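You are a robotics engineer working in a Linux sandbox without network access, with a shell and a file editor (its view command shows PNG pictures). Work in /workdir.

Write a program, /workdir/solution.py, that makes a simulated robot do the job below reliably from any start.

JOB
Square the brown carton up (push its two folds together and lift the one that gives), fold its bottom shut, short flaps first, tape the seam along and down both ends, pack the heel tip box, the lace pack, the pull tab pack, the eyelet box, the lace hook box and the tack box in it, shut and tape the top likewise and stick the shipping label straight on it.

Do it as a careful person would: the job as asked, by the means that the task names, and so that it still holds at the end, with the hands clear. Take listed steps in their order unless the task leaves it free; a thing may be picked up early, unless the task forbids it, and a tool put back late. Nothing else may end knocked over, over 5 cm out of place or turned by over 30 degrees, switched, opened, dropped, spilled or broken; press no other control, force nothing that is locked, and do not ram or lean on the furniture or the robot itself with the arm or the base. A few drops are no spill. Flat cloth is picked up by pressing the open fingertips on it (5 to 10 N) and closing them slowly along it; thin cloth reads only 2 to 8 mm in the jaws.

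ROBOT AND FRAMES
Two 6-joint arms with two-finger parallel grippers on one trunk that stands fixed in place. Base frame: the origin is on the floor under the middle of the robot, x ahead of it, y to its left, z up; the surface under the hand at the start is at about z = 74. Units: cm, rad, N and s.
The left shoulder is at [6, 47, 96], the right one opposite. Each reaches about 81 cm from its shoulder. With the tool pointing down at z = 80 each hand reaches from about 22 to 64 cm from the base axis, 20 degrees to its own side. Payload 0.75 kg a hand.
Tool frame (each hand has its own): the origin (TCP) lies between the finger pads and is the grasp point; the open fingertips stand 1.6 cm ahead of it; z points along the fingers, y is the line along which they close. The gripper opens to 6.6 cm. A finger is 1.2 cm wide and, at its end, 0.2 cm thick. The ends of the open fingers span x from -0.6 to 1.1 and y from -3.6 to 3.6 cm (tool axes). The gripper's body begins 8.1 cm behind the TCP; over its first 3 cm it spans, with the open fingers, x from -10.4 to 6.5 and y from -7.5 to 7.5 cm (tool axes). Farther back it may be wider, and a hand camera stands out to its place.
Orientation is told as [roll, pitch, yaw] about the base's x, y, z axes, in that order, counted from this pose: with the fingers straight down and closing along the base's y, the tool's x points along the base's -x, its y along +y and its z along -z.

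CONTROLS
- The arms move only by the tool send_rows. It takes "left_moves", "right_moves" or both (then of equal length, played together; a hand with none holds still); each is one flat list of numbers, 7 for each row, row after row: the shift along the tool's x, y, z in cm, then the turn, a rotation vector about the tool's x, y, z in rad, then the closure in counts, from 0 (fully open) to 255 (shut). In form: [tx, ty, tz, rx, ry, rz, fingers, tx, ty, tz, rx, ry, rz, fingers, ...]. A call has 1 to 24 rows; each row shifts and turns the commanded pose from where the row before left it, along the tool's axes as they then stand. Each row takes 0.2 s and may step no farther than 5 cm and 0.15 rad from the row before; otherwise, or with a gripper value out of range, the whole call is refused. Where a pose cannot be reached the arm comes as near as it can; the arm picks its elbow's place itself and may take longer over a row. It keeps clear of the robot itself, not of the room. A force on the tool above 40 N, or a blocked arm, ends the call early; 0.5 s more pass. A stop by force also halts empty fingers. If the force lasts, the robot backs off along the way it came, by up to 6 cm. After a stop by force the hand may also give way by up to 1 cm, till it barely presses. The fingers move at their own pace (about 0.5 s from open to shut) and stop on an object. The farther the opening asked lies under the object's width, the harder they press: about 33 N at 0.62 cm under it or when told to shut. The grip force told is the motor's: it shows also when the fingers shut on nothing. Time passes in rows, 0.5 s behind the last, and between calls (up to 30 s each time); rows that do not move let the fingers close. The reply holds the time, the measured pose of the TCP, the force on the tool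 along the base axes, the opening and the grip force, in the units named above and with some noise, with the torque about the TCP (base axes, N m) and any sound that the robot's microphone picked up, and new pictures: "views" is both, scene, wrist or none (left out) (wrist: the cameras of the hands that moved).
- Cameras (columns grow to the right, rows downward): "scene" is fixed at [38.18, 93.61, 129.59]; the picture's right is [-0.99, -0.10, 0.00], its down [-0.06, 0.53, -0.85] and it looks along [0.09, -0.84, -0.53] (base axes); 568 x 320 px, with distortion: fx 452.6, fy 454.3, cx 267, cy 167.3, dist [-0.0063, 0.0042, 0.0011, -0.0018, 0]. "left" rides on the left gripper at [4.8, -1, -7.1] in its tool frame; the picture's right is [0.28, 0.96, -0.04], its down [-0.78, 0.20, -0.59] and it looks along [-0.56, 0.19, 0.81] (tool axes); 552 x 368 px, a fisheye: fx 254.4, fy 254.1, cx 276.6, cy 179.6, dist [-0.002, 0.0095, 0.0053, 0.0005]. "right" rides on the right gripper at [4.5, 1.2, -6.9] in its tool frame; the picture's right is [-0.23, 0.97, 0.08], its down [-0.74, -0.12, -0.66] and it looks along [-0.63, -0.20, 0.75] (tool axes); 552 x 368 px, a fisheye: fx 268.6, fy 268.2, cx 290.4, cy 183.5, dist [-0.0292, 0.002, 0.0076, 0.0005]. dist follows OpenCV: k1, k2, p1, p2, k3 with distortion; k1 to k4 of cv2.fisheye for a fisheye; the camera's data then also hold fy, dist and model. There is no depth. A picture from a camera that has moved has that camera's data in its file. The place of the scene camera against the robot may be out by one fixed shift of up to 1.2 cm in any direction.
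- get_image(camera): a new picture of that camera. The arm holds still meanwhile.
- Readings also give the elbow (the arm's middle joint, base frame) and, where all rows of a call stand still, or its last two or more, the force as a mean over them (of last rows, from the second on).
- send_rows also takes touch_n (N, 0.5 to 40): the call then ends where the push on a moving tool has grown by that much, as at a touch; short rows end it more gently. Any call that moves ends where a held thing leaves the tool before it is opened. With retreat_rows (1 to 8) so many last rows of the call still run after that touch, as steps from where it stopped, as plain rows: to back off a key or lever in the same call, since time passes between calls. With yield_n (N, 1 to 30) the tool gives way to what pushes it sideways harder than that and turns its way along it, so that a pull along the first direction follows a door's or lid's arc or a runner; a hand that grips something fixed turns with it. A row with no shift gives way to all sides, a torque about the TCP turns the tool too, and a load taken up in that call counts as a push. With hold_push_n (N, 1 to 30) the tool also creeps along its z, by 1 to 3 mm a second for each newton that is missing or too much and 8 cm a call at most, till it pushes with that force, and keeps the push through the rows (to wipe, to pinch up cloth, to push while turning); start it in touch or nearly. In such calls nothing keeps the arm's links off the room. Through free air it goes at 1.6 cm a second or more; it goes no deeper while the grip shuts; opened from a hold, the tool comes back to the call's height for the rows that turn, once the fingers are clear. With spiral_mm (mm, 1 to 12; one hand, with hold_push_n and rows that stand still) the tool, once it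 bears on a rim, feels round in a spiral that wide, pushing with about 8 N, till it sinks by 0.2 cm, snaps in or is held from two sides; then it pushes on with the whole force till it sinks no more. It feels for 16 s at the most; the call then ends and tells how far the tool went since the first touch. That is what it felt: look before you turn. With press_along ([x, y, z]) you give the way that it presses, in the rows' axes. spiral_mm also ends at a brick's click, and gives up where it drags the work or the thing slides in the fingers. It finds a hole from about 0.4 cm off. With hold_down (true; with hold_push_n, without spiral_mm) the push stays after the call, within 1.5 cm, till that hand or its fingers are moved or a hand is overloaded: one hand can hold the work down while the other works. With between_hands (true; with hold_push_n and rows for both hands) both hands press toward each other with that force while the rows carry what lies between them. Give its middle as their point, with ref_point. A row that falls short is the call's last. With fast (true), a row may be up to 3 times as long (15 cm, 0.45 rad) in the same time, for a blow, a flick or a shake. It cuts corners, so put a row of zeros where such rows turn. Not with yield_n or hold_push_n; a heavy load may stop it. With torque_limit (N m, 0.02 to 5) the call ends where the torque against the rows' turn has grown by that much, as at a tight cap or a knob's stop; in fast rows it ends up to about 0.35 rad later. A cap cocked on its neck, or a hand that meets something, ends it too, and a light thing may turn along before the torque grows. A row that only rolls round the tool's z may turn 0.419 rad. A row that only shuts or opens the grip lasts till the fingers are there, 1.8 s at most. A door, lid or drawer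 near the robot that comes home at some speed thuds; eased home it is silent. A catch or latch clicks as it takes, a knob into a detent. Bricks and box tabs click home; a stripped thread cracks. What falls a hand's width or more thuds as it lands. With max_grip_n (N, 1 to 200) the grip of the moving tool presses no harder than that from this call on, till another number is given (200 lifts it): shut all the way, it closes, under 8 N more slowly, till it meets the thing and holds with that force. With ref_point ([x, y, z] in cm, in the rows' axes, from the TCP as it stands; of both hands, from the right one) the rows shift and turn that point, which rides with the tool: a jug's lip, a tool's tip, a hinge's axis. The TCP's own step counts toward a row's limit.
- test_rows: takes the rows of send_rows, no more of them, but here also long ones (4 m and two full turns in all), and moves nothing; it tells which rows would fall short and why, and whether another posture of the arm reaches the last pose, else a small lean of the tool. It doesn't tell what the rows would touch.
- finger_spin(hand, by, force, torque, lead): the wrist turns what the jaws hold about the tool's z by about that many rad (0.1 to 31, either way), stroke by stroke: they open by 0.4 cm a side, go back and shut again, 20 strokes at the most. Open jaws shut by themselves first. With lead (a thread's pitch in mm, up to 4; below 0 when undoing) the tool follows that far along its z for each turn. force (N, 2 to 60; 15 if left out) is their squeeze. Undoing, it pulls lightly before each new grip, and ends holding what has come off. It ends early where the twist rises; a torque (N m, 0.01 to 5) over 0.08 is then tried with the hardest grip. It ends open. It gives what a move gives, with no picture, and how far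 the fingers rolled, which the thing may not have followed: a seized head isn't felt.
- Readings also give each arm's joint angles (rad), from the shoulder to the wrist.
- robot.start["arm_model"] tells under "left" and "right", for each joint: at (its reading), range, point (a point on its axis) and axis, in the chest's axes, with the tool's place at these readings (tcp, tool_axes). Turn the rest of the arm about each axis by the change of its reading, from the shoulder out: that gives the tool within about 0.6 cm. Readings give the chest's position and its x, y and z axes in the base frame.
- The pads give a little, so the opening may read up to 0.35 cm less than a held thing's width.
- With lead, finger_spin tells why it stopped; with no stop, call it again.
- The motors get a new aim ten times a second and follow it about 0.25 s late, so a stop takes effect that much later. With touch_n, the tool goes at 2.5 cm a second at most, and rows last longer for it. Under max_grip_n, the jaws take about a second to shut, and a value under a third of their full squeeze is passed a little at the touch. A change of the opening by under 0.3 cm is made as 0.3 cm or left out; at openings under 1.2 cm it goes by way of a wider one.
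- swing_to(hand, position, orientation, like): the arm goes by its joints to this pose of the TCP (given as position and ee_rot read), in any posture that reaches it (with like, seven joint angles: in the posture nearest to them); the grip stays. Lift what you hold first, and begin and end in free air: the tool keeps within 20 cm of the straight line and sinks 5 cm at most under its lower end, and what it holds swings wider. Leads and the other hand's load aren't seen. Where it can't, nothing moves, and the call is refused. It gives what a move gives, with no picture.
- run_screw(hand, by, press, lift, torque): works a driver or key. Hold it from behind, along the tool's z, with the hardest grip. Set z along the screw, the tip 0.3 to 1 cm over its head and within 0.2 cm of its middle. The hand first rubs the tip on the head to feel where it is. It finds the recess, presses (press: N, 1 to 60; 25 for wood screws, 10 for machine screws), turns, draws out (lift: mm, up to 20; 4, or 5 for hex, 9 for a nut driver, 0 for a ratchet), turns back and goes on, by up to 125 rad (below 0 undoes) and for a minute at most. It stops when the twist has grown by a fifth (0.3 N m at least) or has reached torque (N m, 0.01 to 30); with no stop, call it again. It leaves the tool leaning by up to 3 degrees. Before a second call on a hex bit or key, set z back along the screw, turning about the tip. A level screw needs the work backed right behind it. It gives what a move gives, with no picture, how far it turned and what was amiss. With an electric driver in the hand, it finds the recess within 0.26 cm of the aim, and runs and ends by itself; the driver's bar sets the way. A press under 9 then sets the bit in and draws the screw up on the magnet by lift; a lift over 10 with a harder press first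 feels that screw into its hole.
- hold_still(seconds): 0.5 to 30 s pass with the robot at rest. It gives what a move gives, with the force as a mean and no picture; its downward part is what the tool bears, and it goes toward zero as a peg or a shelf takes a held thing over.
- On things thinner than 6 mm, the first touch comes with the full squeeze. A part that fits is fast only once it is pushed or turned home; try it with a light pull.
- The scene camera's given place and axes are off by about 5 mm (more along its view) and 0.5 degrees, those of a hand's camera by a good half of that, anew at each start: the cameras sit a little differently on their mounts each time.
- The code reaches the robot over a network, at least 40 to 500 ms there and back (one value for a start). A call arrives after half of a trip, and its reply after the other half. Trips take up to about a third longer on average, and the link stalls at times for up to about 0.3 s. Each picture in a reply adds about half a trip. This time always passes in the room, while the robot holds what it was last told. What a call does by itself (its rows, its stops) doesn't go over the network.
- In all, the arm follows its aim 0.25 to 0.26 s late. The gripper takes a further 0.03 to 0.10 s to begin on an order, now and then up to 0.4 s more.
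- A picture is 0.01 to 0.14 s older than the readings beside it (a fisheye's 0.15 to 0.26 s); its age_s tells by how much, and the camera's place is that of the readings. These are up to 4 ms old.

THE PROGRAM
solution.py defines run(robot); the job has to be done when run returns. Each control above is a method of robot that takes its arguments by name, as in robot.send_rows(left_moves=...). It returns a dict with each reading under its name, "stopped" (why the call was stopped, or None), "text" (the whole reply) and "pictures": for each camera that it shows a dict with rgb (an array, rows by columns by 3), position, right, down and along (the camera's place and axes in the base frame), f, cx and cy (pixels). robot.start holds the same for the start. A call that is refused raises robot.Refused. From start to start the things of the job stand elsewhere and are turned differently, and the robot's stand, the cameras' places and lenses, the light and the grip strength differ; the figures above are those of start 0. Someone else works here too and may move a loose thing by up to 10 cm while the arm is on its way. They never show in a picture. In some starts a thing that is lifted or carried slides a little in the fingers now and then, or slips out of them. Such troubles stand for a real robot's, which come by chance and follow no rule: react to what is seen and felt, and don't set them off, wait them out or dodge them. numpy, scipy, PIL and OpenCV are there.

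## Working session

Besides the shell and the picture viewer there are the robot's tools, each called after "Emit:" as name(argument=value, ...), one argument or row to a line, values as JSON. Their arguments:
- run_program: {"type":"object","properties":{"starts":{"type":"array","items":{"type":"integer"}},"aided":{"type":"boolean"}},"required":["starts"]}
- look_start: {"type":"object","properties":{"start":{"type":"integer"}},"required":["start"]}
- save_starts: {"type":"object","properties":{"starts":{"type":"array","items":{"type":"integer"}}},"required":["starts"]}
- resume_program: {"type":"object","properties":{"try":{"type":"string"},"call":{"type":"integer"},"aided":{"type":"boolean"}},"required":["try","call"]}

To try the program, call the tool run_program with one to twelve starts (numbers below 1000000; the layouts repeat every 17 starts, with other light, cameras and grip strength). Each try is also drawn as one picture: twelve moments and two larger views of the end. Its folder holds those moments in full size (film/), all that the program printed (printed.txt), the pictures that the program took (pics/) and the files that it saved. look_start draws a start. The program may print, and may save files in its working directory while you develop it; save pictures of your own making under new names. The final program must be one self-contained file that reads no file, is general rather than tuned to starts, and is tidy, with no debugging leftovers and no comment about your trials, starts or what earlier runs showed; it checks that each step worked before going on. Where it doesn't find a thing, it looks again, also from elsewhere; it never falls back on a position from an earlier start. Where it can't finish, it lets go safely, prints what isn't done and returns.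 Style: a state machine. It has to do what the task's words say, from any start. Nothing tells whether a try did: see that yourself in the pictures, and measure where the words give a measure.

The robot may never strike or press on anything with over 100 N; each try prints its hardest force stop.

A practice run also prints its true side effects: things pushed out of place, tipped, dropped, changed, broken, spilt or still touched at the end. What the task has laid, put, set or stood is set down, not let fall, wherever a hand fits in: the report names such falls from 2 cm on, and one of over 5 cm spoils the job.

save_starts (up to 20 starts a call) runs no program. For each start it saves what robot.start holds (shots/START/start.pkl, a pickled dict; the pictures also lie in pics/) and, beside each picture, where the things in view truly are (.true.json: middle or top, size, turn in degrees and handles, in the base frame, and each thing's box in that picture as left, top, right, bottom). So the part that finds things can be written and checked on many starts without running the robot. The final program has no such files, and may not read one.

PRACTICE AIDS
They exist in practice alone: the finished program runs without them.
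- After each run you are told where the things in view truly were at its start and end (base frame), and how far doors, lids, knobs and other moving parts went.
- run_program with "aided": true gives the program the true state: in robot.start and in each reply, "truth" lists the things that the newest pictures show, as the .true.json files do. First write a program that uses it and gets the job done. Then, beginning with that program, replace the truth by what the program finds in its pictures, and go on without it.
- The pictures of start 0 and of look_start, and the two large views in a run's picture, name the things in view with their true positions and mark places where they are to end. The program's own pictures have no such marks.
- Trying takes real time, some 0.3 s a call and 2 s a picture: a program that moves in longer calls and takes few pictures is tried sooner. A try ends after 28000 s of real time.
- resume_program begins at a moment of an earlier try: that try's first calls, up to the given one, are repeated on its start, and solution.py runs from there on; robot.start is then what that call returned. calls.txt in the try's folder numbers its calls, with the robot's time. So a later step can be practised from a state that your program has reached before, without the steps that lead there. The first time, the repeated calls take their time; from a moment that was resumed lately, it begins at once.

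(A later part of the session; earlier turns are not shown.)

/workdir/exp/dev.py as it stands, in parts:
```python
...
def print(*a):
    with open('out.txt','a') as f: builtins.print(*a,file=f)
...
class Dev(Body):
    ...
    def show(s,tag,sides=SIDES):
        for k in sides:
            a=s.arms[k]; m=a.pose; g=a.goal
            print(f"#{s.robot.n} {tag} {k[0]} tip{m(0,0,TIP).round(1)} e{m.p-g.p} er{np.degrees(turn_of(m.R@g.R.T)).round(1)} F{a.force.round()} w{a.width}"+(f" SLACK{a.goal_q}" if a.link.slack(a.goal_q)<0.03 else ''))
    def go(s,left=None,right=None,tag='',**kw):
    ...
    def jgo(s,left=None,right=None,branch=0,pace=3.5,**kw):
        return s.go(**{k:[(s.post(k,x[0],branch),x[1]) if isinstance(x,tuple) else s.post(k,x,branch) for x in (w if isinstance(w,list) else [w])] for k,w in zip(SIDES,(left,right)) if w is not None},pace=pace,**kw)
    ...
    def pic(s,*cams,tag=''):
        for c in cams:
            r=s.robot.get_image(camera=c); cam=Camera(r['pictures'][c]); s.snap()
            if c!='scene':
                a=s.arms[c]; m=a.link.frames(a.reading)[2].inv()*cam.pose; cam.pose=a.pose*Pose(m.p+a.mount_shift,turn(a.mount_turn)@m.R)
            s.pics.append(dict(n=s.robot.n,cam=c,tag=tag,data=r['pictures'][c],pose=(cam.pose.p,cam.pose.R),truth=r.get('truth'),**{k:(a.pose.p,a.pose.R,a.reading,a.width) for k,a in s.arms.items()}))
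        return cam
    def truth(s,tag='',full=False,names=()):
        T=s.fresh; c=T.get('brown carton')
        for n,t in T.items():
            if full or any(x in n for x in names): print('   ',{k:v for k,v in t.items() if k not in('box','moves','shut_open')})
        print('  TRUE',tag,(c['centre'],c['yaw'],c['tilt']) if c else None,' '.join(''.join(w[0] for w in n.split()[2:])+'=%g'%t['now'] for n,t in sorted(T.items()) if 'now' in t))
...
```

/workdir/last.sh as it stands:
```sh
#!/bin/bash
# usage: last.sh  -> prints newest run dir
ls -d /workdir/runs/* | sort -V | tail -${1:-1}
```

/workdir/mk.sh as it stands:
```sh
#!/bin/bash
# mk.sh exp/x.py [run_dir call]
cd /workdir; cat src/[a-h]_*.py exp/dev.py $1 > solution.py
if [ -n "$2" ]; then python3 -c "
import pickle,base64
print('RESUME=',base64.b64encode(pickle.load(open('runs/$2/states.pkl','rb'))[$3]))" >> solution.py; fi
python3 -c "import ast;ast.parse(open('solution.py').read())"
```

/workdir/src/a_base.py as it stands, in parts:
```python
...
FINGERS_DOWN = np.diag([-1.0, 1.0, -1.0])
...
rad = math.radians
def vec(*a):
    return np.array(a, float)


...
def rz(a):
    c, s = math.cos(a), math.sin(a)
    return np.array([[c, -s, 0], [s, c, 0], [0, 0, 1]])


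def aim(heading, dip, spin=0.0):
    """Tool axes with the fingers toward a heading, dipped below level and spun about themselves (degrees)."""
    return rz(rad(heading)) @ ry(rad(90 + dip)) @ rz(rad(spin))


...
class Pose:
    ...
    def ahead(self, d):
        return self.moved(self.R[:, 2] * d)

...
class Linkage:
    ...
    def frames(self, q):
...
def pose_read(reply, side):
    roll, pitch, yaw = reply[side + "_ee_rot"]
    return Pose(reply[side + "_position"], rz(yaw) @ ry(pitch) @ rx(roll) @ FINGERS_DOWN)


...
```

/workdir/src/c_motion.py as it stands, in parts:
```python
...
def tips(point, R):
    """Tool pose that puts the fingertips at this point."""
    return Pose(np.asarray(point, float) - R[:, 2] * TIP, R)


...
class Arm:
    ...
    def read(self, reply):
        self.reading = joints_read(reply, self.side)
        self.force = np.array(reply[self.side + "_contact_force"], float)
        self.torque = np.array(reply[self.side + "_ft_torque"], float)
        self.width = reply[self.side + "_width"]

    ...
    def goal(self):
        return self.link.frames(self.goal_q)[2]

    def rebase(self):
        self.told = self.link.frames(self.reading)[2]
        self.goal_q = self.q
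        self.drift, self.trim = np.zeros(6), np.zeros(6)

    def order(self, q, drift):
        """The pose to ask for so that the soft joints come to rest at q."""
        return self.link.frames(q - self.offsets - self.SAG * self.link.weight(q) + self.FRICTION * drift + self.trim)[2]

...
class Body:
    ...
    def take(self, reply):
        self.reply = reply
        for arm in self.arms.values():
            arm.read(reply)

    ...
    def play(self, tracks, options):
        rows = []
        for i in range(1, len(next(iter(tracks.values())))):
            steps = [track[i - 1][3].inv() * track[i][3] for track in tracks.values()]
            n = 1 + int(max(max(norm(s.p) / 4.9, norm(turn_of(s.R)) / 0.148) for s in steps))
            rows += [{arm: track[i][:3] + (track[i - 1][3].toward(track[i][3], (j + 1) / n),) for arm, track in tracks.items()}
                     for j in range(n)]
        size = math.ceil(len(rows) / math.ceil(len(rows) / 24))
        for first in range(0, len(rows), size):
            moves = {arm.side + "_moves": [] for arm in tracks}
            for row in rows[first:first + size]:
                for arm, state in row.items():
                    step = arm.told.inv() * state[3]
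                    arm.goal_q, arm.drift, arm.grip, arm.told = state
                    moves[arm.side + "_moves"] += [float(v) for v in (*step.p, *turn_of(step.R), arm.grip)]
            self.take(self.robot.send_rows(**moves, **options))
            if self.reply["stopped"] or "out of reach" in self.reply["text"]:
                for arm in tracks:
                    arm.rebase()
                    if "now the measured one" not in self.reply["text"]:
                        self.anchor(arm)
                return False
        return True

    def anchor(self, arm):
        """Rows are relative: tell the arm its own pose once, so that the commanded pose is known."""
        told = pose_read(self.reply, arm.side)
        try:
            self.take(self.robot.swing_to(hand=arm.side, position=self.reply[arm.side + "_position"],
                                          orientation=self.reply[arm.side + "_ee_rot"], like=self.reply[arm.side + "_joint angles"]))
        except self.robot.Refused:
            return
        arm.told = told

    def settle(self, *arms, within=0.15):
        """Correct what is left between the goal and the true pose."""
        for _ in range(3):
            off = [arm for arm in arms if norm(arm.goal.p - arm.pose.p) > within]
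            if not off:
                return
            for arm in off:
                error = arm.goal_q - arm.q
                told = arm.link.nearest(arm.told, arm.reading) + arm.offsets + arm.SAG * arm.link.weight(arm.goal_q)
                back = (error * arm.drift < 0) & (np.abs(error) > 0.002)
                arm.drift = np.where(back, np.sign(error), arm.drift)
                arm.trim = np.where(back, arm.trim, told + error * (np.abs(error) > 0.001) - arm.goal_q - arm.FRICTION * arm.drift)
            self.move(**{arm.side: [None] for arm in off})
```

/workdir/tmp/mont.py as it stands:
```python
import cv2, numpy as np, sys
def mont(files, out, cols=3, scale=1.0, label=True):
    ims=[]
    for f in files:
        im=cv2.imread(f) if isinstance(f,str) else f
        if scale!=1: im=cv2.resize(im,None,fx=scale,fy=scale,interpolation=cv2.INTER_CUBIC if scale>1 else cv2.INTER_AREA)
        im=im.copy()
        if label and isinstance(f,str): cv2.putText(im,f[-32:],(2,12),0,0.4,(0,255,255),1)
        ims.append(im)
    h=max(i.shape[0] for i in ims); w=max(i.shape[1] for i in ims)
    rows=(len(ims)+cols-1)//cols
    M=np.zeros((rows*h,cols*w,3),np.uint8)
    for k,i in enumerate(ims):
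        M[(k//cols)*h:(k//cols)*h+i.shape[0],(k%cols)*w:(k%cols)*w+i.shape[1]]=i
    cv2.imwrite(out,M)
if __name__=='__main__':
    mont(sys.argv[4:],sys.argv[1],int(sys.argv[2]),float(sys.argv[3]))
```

View /workdir/tmp/a.png

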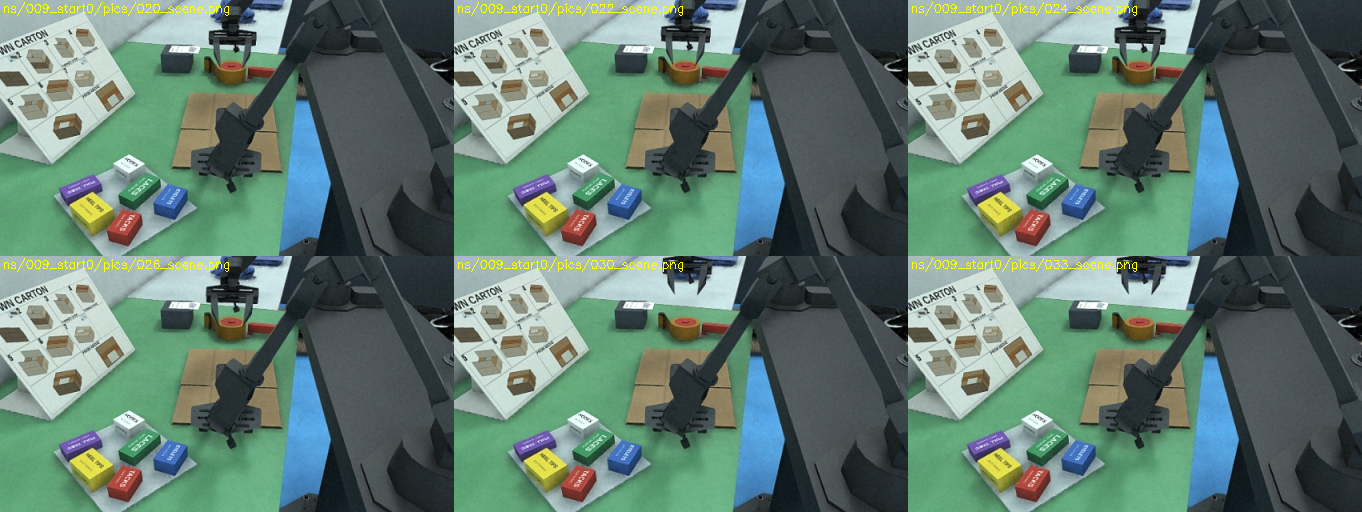

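```bash
cd /workdir; cat > exp/e7.py <<'E'
def main(d):
    c=d.T['brown carton']; yaw=c['yaw']; tz=c['foot_top_z'][0]
    C=Pose(vec(c['centre'][0],c['centre'][1],tz)+d.shift,rz(rad(yaw)))   # x to the right fold
    d.v['C']=(C.p,C.R)
    RL=aim(yaw,41,0); R1=aim(yaw+180,45,0)
    d.jgo(left=tips(C(-14,0,8),RL),right=tips(C(31,0,10),R1))
    d.go(left=tips(C(-13,0,0.3),RL),right=tips(C(31,0,0.5),R1),tag='down',pace=1)
    d.go(right=tips(C(26.8,0,0.5),R1),tag='push',pace=0.5); d.show('',['left'])
    d.pic('right'); d.truth()
    for a in (10,20,35,50,65,80,92):
        R=aim(yaw+180,np.interp(a,[0,35,90],[45,35,30]),0); r=np.interp(a,[0,40],[14.9,15.8])
        d.go(right=tips(C(np.interp(a,[0,40],[12,11])+r*math.cos(rad(a)),0,0.4+r*math.sin(rad(a))),R),tag='lift%d'%a,pace=1)
        d.pic('scene'); d.truth()
    d.pic('left','right'); d.truth()
    d.go(right=d.right.goal.ahead(-12),pace=1,tag='back')
    d.pic('scene'); d.truth()
    d.robot.hold_still(seconds=5)
    d.pic('scene'); d.truth()
E
./mk.sh exp/e7.py
```

```text
(no output)
```

Emit:
run_program(
  starts=[0],
  aided=true,
)

```text
start 0: the program ran to its end; ended at 32 s after 26 calls; force stops 1, the hardest at 40 N; side effects: none; picture: runs/010_start0/film.png
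truly, at the start (base frame, cm): brown carton middle [41.6, 9.6, 74.2], turned -88.0 degrees; heel tip box middle [66.9, 41.7, 76.5], turned 143.0 degrees; brown carton inside top [37.1, 9.5, 82.9], turned -88.0 degrees; lace pack middle [59.4, 33.4, 75.9], turned 64.0 degrees; pull tab pack middle [72.6, 34.2, 75.8], turned 44.0 degrees; eyelet box middle [52.0, 36.4, 76.2], turned 74.0 degrees; lace hook box middle [63.9, 26.4, 76.2], turned 145.0 degrees; tack box middle [59.4, 44.3, 76.1], turned 78.0 degrees; shipping label middle [62.0, -42.8, 81.6], turned -89.0 degrees; brown carton back bottom flap middle [32.7, -7.7, 75.2], turned to 0.0 degrees (shut 90.0, open 0.0); brown carton front bottom flap middle [32.2, 9.3, 74.2], turned to 0.0 degrees (shut 90.0, open 0.0); brown carton left bottom flap middle [32.5, 12.8, 74.9], turned to 0.0 degrees (shut 90.0, open 0.0); brown carton back wall middle [42.1, -7.4, 75.2], turned to 178.0 degrees (shut 90.0, open 0.0); brown carton left wall middle [41.5, 13.1, 74.9], turned to 2.0 degrees (shut 90.0, open 0.0); brown carton back top flap middle [51.5, -7.1, 75.2], turned to 0.0 degrees (shut 90.0, open 0.0); brown carton front top flap middle [51.0, 9.9, 74.2], turned to 0.0 degrees (shut 90.0, open 0.0)
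truly, at the end (base frame, cm): brown carton middle [41.6, 9.6, 74.2], turned -88.0 degrees; heel tip box middle [66.9, 41.7, 76.5], turned 143.0 degrees; brown carton inside top [37.1, 9.5, 82.9], turned -88.0 degrees; lace pack middle [59.4, 33.4, 75.9], turned 64.0 degrees; pull tab pack middle [72.6, 34.2, 75.8], turned 44.0 degrees; eyelet box middle [52.0, 36.4, 76.2], turned 74.0 degrees; lace hook box middle [63.9, 26.4, 76.2], turned 145.0 degrees; tack box middle [59.4, 44.3, 76.1], turned 78.0 degrees; shipping label middle [62.0, -42.8, 81.6], turned -89.0 degrees; brown carton left wall middle [41.5, 13.1, 74.9], turned to 2.0 degrees (shut 90.0, open 0.0); brown carton left bottom flap middle [32.5, 12.8, 74.9], turned to 0.0 degrees (shut 90.0, open 0.0); brown carton left top flap middle [50.5, 13.4, 74.9], turned to 0.0 degrees (shut 90.0, open 0.0); brown carton front bottom flap middle [32.2, 9.3, 74.2], turned to 0.0 degrees (shut 90.0, open 0.0); brown carton front top flap middle [51.0, 9.9, 74.2], turned to 0.0 degrees (shut 90.0, open 0.0); brown carton back wall middle [42.1, -7.4, 75.2], turned to 178.0 degrees (shut 90.0, open 0.0); spares board middle [62.6, 35.7, 74.3], turned -132.0 degrees
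truly, parts that move: brown carton back bottom flap turns from 90 (shut) to 0 (open) degrees: 0 at the start, 0 to 0 on the way, 0 at the end; brown carton front bottom flap turns from 90 (shut) to 0 (open) degrees: 0 at the start, 0 to 0 on the way, 0 at the end; brown carton left bottom flap turns from 90 (shut) to 0 (open) degrees: 0 at the start, 0 to 0 on the way, 0 at the end; brown carton back wall turns from 90 (shut) to 0 (open) degrees: 178 at the start, 178 to 178 on the way, 178 at the end; brown carton left wall turns from 90 (shut) to 0 (open) degrees: 2 at the start, 2 to 2 on the way, 2 at the end; brown carton back top flap turns from 90 (shut) to 0 (open) degrees: 0 at the start, 0 to 0 on the way, 0 at the end; brown carton front top flap turns from 90 (shut) to 0 (open) degrees: 0 at the start, 0 to 0 on the way, 0 at the end; brown carton left top flap turns from 90 (shut) to 0 (open) degrees: 0 at the start, 0 to 0 on the way, 0 at the end
```

```bash
cd /workdir; R=$(./last.sh); cat $R/out.txt;python3 tmp/mont.py tmp/a.png 3 0.8 $(ls $R/pics/*scene.png | tail -6)
```

```text
   TXT 4 stopped in row 10 (right hand): the force on the tool passed its limit at 40 N (the readings are from after the stop); the commanded pose is now the measured one
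#4 down STOP l tip[41.9 22.7 74.6] e[0. 0. 0.] er[0. 0. 0.] F[1. 0. 1.] w6.6
#4 down STOP r tip[ 45.  -20.9  77.8] e[0. 0. 0.] er[0. 0. 0.] F[-2. -1.  4.] w6.6
#5 push r tip[ 44.7 -17.1  77.2] e[1.39 0.01 2.56] er[ 1.5 -2.4 -1.1] F[-12. -11.  24.] w6.6
#5  l tip[41.8 22.7 74.6] e[-0.02  0.01 -0.01] er[ 0.  -0.1 -0.1] F[ 2. -1. -2.] w6.6
  TRUE  ([41.6, 9.6, 74.2], -88.0, 0) btf=0 bw=178 lw=2 rbf=-0 rtf=-0 rw=2
#7 lift10 r tip[ 43.6 -16.9  78. ] e[0.33 0.15 0.86] er[ 0.4 -1.1  0. ] F[10.  6. -9.] w6.6
  TRUE  ([41.6, 9.6, 74.2], -88.0, 0) bw=178 lbf=0 lw=2 rbf=-0 rtf=-0 rw=2
#9 lift20 r tip[ 43.6 -16.2  80.6] e[0.33 0.08 0.85] er[ 0.4 -1.1  0.3] F[11.  5. -9.] w6.6
  TRUE  ([41.6, 9.6, 74.2], -88.0, 0) bw=178 lbf=0 lw=2 rbf=-0 rtf=-0 rw=2
#11 lift35 r tip[ 43.4 -14.2  84.4] e[0.2  0.18 0.87] er[ 0.4 -1.1  0.1] F[-1. -0. -7.] w6.6
  TRUE  ([41.6, 9.6, 74.2], -88.0, 0) bw=178 lbf=0 ltf=0 lw=2 rbf=-0 rtf=-0 rw=2
#13 lift50 r tip[ 43.2 -11.4  87.3] e[0.11 0.1  0.68] er[ 0.2 -1.3  0.1] F[-0. -2. -8.] w6.6
  TRUE  ([41.6, 9.6, 74.2], -88.0, 0) bw=178 lbf=0 ltf=0 lw=2 rbf=-0 rtf=-0 rw=2
#15 lift65 r tip[42.8 -7.9 89.5] e[-0.14  0.18  0.69] er[ 0.4 -1.   0.2] F[ 1. -1. -6.] w6.6
  TRUE  ([41.6, 9.6, 74.2], -88.0, 0) bw=178 fbf=0 ftf=0 lbf=0 ltf=0 lw=2 rw=2
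#17 lift80 r tip[43.  -4.1 91.2] e[0.12 0.05 1.14] er[ 0.4 -1.2 -0.1] F[-11.  -8.   2.] w6.6
  TRUE  ([41.6, 9.6, 74.2], -88.0, 0) bw=178 fbf=0 ftf=0 lbf=0 ltf=0 lw=2 rw=2
#19 lift92 r tip[42.8 -0.8 91.5] e[0.07 0.01 1.18] er[ 0.5 -1.3  0.3] F[-10.  -9.   4.] w6.6
  TRUE  ([41.6, 9.6, 74.2], -88.0, 0) bw=178 fbf=0 ftf=0 lbf=0 ltf=0 lw=2 rw=2
  TRUE  ([41.6, 9.6, 74.2], -88.0, 0) btf=0 bw=178 fbf=0 ftf=0 lbf=0 ltf=0 lw=2 rw=2
#23 back r tip[ 43.1 -11.1  96.9] e[-0.01  0.11  0.63] er[ 0.6 -1.1  0.1] F[12.  8. -5.] w6.6
  TRUE  ([41.6, 9.6, 74.2], -88.0, 0) bw=178 fbf=0 ftf=0 lbf=0 ltf=0 lw=2
  TRUE  ([41.6, 9.6, 74.2], -88.0, 0) bw=178 fbf=0 ftf=0 lbf=0 ltf=0 lw=2
```

View /workdir/tmp/a.png

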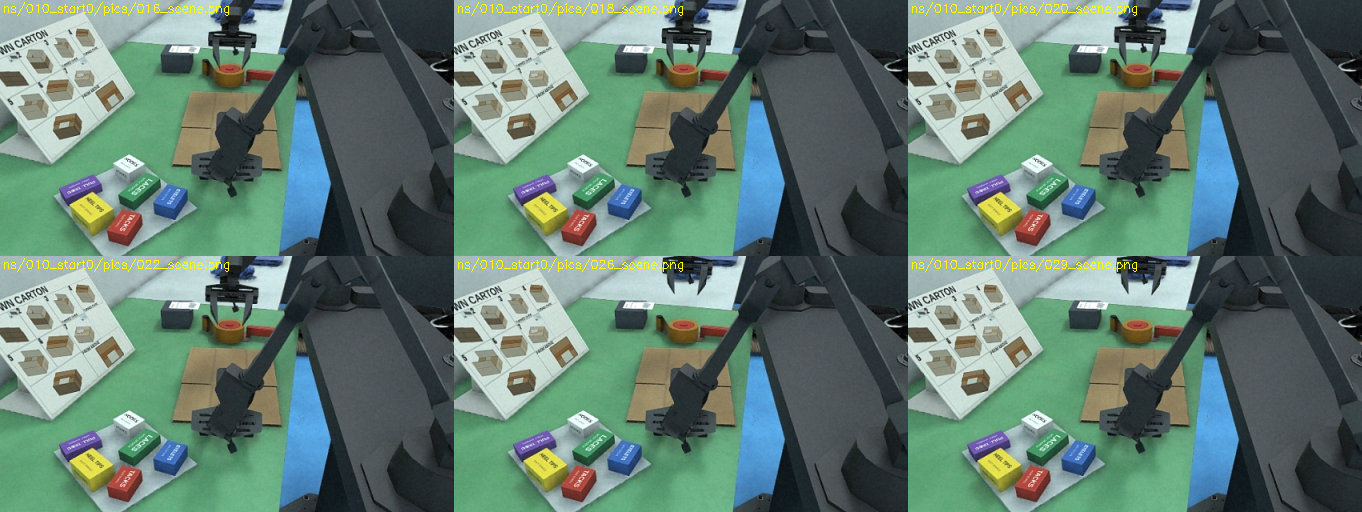

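```bash
cd /workdir; python3 - <<'E'
s=open('/workdir/src/c_motion.py').read()
s=s.replace('''                    arm.rebase()
                    if "now the measured one" not in self.reply["text"]:
                        self.anchor(arm)
''','''                    self.anchor(arm)
''')
a=s.index('        told = pose_read(self.reply, arm.side)'); b=s.index('    def settle')
s=s[:a]+'''        arm.rebase()
        angles = Rotation.from_matrix(arm.told.R @ FINGERS_DOWN).as_euler("xyz")
        try:
            self.take(self.robot.swing_to(hand=arm.side, position=arm.told.p.tolist(), orientation=angles.tolist(),
                                          like=self.reply[arm.side + "_joint angles"]))
        except self.robot.Refused as e:
            print("   anchor refused", e)

'''+s[b:]
s=s.replace('''        self.told = self.link.frames(self.reading)[2]
        self.goal_q = self.q
        self.drift, self.trim = np.zeros(6), np.zeros(6)
''','''        self.goal_q = self.q
        self.drift, self.trim = np.zeros(6), np.zeros(6)
        self.told = self.order(self.q, self.drift)
''')
open('/workdir/src/c_motion.py','w').write(s)
E
sed -i 's/R1=aim(yaw+180,45,0)/R1=aim(yaw+180,65,0)/; s/\[45,35,30\]/[65,40,30]/' exp/e7.py; ./mk.sh exp/e7.py
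```

```text
(no output)
```

Emit:
run_program(
  starts=[0],
  aided=true,
)

```text
start 0: the program ran to its end; ended at 34 s after 29 calls; force stops 3, the hardest at 40 N; side effects: the hand isn't clear of order eyelets; picture: runs/011_start0/film.png
truly, at the start (base frame, cm): brown carton middle [41.6, 9.6, 74.2], turned -88.0 degrees; heel tip box middle [66.9, 41.7, 76.5], turned 143.0 degrees; brown carton inside top [37.1, 9.5, 82.9], turned -88.0 degrees; lace pack middle [59.4, 33.4, 75.9], turned 64.0 degrees; pull tab pack middle [72.6, 34.2, 75.8], turned 44.0 degrees; eyelet box middle [52.0, 36.4, 76.2], turned 74.0 degrees; lace hook box middle [63.9, 26.4, 76.2], turned 145.0 degrees; tack box middle [59.4, 44.3, 76.1], turned 78.0 degrees; shipping label middle [62.0, -42.8, 81.6], turned -89.0 degrees; brown carton back bottom flap middle [32.7, -7.7, 75.2], turned to 0.0 degrees (shut 90.0, open 0.0); brown carton front bottom flap middle [32.2, 9.3, 74.2], turned to 0.0 degrees (shut 90.0, open 0.0); brown carton left bottom flap middle [32.5, 12.8, 74.9], turned to 0.0 degrees (shut 90.0, open 0.0); brown carton back wall middle [42.1, -7.4, 75.2], turned to 178.0 degrees (shut 90.0, open 0.0); brown carton left wall middle [41.5, 13.1, 74.9], turned to 2.0 degrees (shut 90.0, open 0.0); brown carton back top flap middle [51.5, -7.1, 75.2], turned to 0.0 degrees (shut 90.0, open 0.0); brown carton front top flap middle [51.0, 9.9, 74.2], turned to 0.0 degrees (shut 90.0, open 0.0)
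truly, at the end (base frame, cm): brown carton middle [44.6, 13.7, 74.2], turned -82.0 degrees; heel tip box middle [67.1, 42.1, 76.5], turned 143.0 degrees; brown carton inside top [40.2, 13.1, 82.9], turned -82.0 degrees; lace pack middle [59.6, 33.8, 75.9], turned 64.0 degrees; pull tab pack middle [72.8, 34.6, 75.8], turned 44.0 degrees; eyelet box middle [52.2, 36.8, 76.2], turned 74.0 degrees; lace hook box middle [64.1, 26.8, 76.2], turned 145.0 degrees; tack box middle [59.6, 44.7, 76.1], turned 78.0 degrees; shipping label middle [62.0, -42.8, 81.6], turned -89.0 degrees; brown carton left wall middle [44.2, 17.2, 74.9], turned to 2.0 degrees (shut 90.0, open 0.0); brown carton left top flap middle [53.1, 18.4, 74.9], turned to 0.3 degrees (shut 90.0, open 0.0); brown carton left bottom flap middle [35.3, 16.0, 74.9], turned to 0.3 degrees (shut 90.0, open 0.0); brown carton front top flap middle [53.9, 15.0, 74.2], turned to 0.0 degrees (shut 90.0, open 0.0); brown carton front bottom flap middle [35.3, 12.4, 74.2], turned to 0.1 degrees (shut 90.0, open 0.0); spares board middle [62.8, 36.1, 74.3], turned -132.0 degrees; red tape gun middle [39.4, -33.4, 76.9], turned -7.0 degrees
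truly, parts that move: brown carton back bottom flap turns from 90 (shut) to 0 (open) degrees: 0 at the start, 0 to 0 on the way, 0 at the end; brown carton front bottom flap turns from 90 (shut) to 0 (open) degrees: 0 at the start, 0 to 0.1 on the way, 0.1 at the end; brown carton left bottom flap turns from 90 (shut) to 0 (open) degrees: 0 at the start, 0 to 0.3 on the way, 0.3 at the end; brown carton back wall turns from 90 (shut) to 0 (open) degrees: 178 at the start, 177.9 to 178 on the way, 177.9 at the end; brown carton left wall turns from 90 (shut) to 0 (open) degrees: 2 at the start, 2 to 2.1 on the way, 2 at the end; brown carton back top flap turns from 90 (shut) to 0 (open) degrees: 0 at the start, 0 to 0 on the way, 0 at the end; brown carton front top flap turns from 90 (shut) to 0 (open) degrees: 0 at the start, 0 to 0 on the way, 0 at the end; brown carton left top flap turns from 90 (shut) to 0 (open) degrees: 0 at the start, 0 to 0.3 on the way, 0.3 at the end
```

```bash
cd /workdir; R=$(./last.sh); cat $R/out.txt
```

```text
#4 down l tip[41.9 22.7 74.7] e[0.03 0.1  0.28] er[-0.1 -0.3  0.1] F[-10.   4.   9.] w6.6
#4 down r tip[ 43.3 -21.5  74.8] e[-0.15 -0.11  0.17] er[-0.   0.2  0.1] F[-7. -3.  6.] w6.6
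#5 push r tip[ 43.9 -18.5  74.4] e[ 0.56 -1.27 -0.19] er[-0.8 -0.7 -0.2] F[-13. -17.   6.] w6.6
#5  l tip[41.9 22.8 74.6] e[0.03 0.18 0.2 ] er[-0.  -0.2  0.2] F[-12.   7.  12.] w6.6
  TRUE  ([41.8, 10.7, 74.3], -88.0, 0) bw=178 lbf=0 ltf=0 lw=2 rbf=-0 rtf=-0 rw=2
#7 lift10 r tip[ 43.8 -18.2  76.6] e[ 0.48 -1.19 -0.49] er[-1.1 -0.3  0.1] F[13. -4. -9.] w6.6
  TRUE  ([41.8, 10.8, 74.9], -88.0, 3) bw=178 lbf=0 ltf=0 lw=2 rbf=-0 rtf=-0 rw=2
#9 lift20 r tip[ 44.  -17.9  79.3] e[ 0.69 -1.58 -0.43] er[-1.4 -0.7  0. ] F[12. -8. -7.] w6.6
  TRUE  ([41.9, 10.9, 75.7], -87.0, 7) bw=178 lbf=0 ltf=0 lw=2 rbf=-0 rtf=-0 rw=2
#11 lift35 r tip[ 44.5 -16.9  83.1] e[ 1.28 -2.51 -0.32] er[-1.7 -1.8 -0.9] F[ 12. -19.  -1.] w6.6
  TRUE  ([42.1, 11.4, 76.8], -87.0, 13) bw=178 lbf=0 ltf=0 lw=2 rbf=-0 rtf=-0 rw=2
#13 lift50 r tip[ 45.6 -14.8  87. ] e[ 2.39 -3.29  0.36] er[-0.5 -2.2 -2.5] F[ -2. -34.   3.] w6.6
  TRUE  ([42.7, 12.3, 78.1], -86.0, 19) bw=178 lbf=0 ltf=0 lw=2.1 rbf=-0 rtf=-0 rw=2
   TXT 15 stopped in row 4 (right hand): the force on the tool passed its limit at 40 N (the readings are from after the stop); the commanded pose is now the measured one
#16 lift65 STOP r tip[ 46.4 -14.3  88.1] e[ 0.04 -0.11 -0.04] er[-0.2  0.2 -0.1] F[-0.  0. -2.] w6.6
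  TRUE  ([43.2, 12.6, 78.4], -85.0, 20) bw=178 lbf=0 ltf=0 lw=2 rbf=-0 rtf=-0 rw=2
   TXT 18 stopped in row 8 (right hand): the force on the tool passed its limit at 40 N (the readings are from after the stop); the commanded pose is now the measured one
#19 lift80 STOP r tip[ 47.8 -12.6  89.7] e[-0.07 -0.03 -0.05] er[-0.1  0.2  0.1] F[-1. -1. -2.] w6.6
  TRUE  ([44.0, 13.9, 78.9], -84.0, 23) bw=178 lbf=0 ltf=0 lw=2 rbf=-0 rtf=-0 rw=2
   TXT 21 stopped in row 8 (right hand): the force on the tool passed its limit at 40 N (the readings are from after the stop); the commanded pose is now the measured one
#22 lift92 STOP r tip[ 49.1 -11.1  90.2] e[ 0.03 -0.09 -0.04] er[ 0.  -0.1  0. ] F[ 2.  1. -2.] w6.6
  TRUE  ([44.8, 14.6, 79.3], -81.0, 25) bw=177.9 lbf=0 ltf=0 lw=2.1 rbf=0.1 rtf=-0 rw=2.1
  TRUE  ([44.8, 14.6, 79.3], -81.0, 25) bw=177.9 lbf=0 ltf=0 lw=2.1 rbf=0.1 rtf=-0 rw=2.1
#26 back r tip[ 47.9 -20.8  96.6] e[ 0.08  0.14 -0.15] er[-0.   0.1 -0.2] F[14.  4. -4.] w6.6
  TRUE  ([44.6, 13.7, 74.2], -82.0, 0) fbf=0.1 ftf=0 lbf=0.3 ltf=0.3 lw=2
  TRUE  ([44.6, 13.7, 74.2], -82.0, 0) fbf=0.1 ftf=0 lbf=0.3 ltf=0.3 lw=2
```

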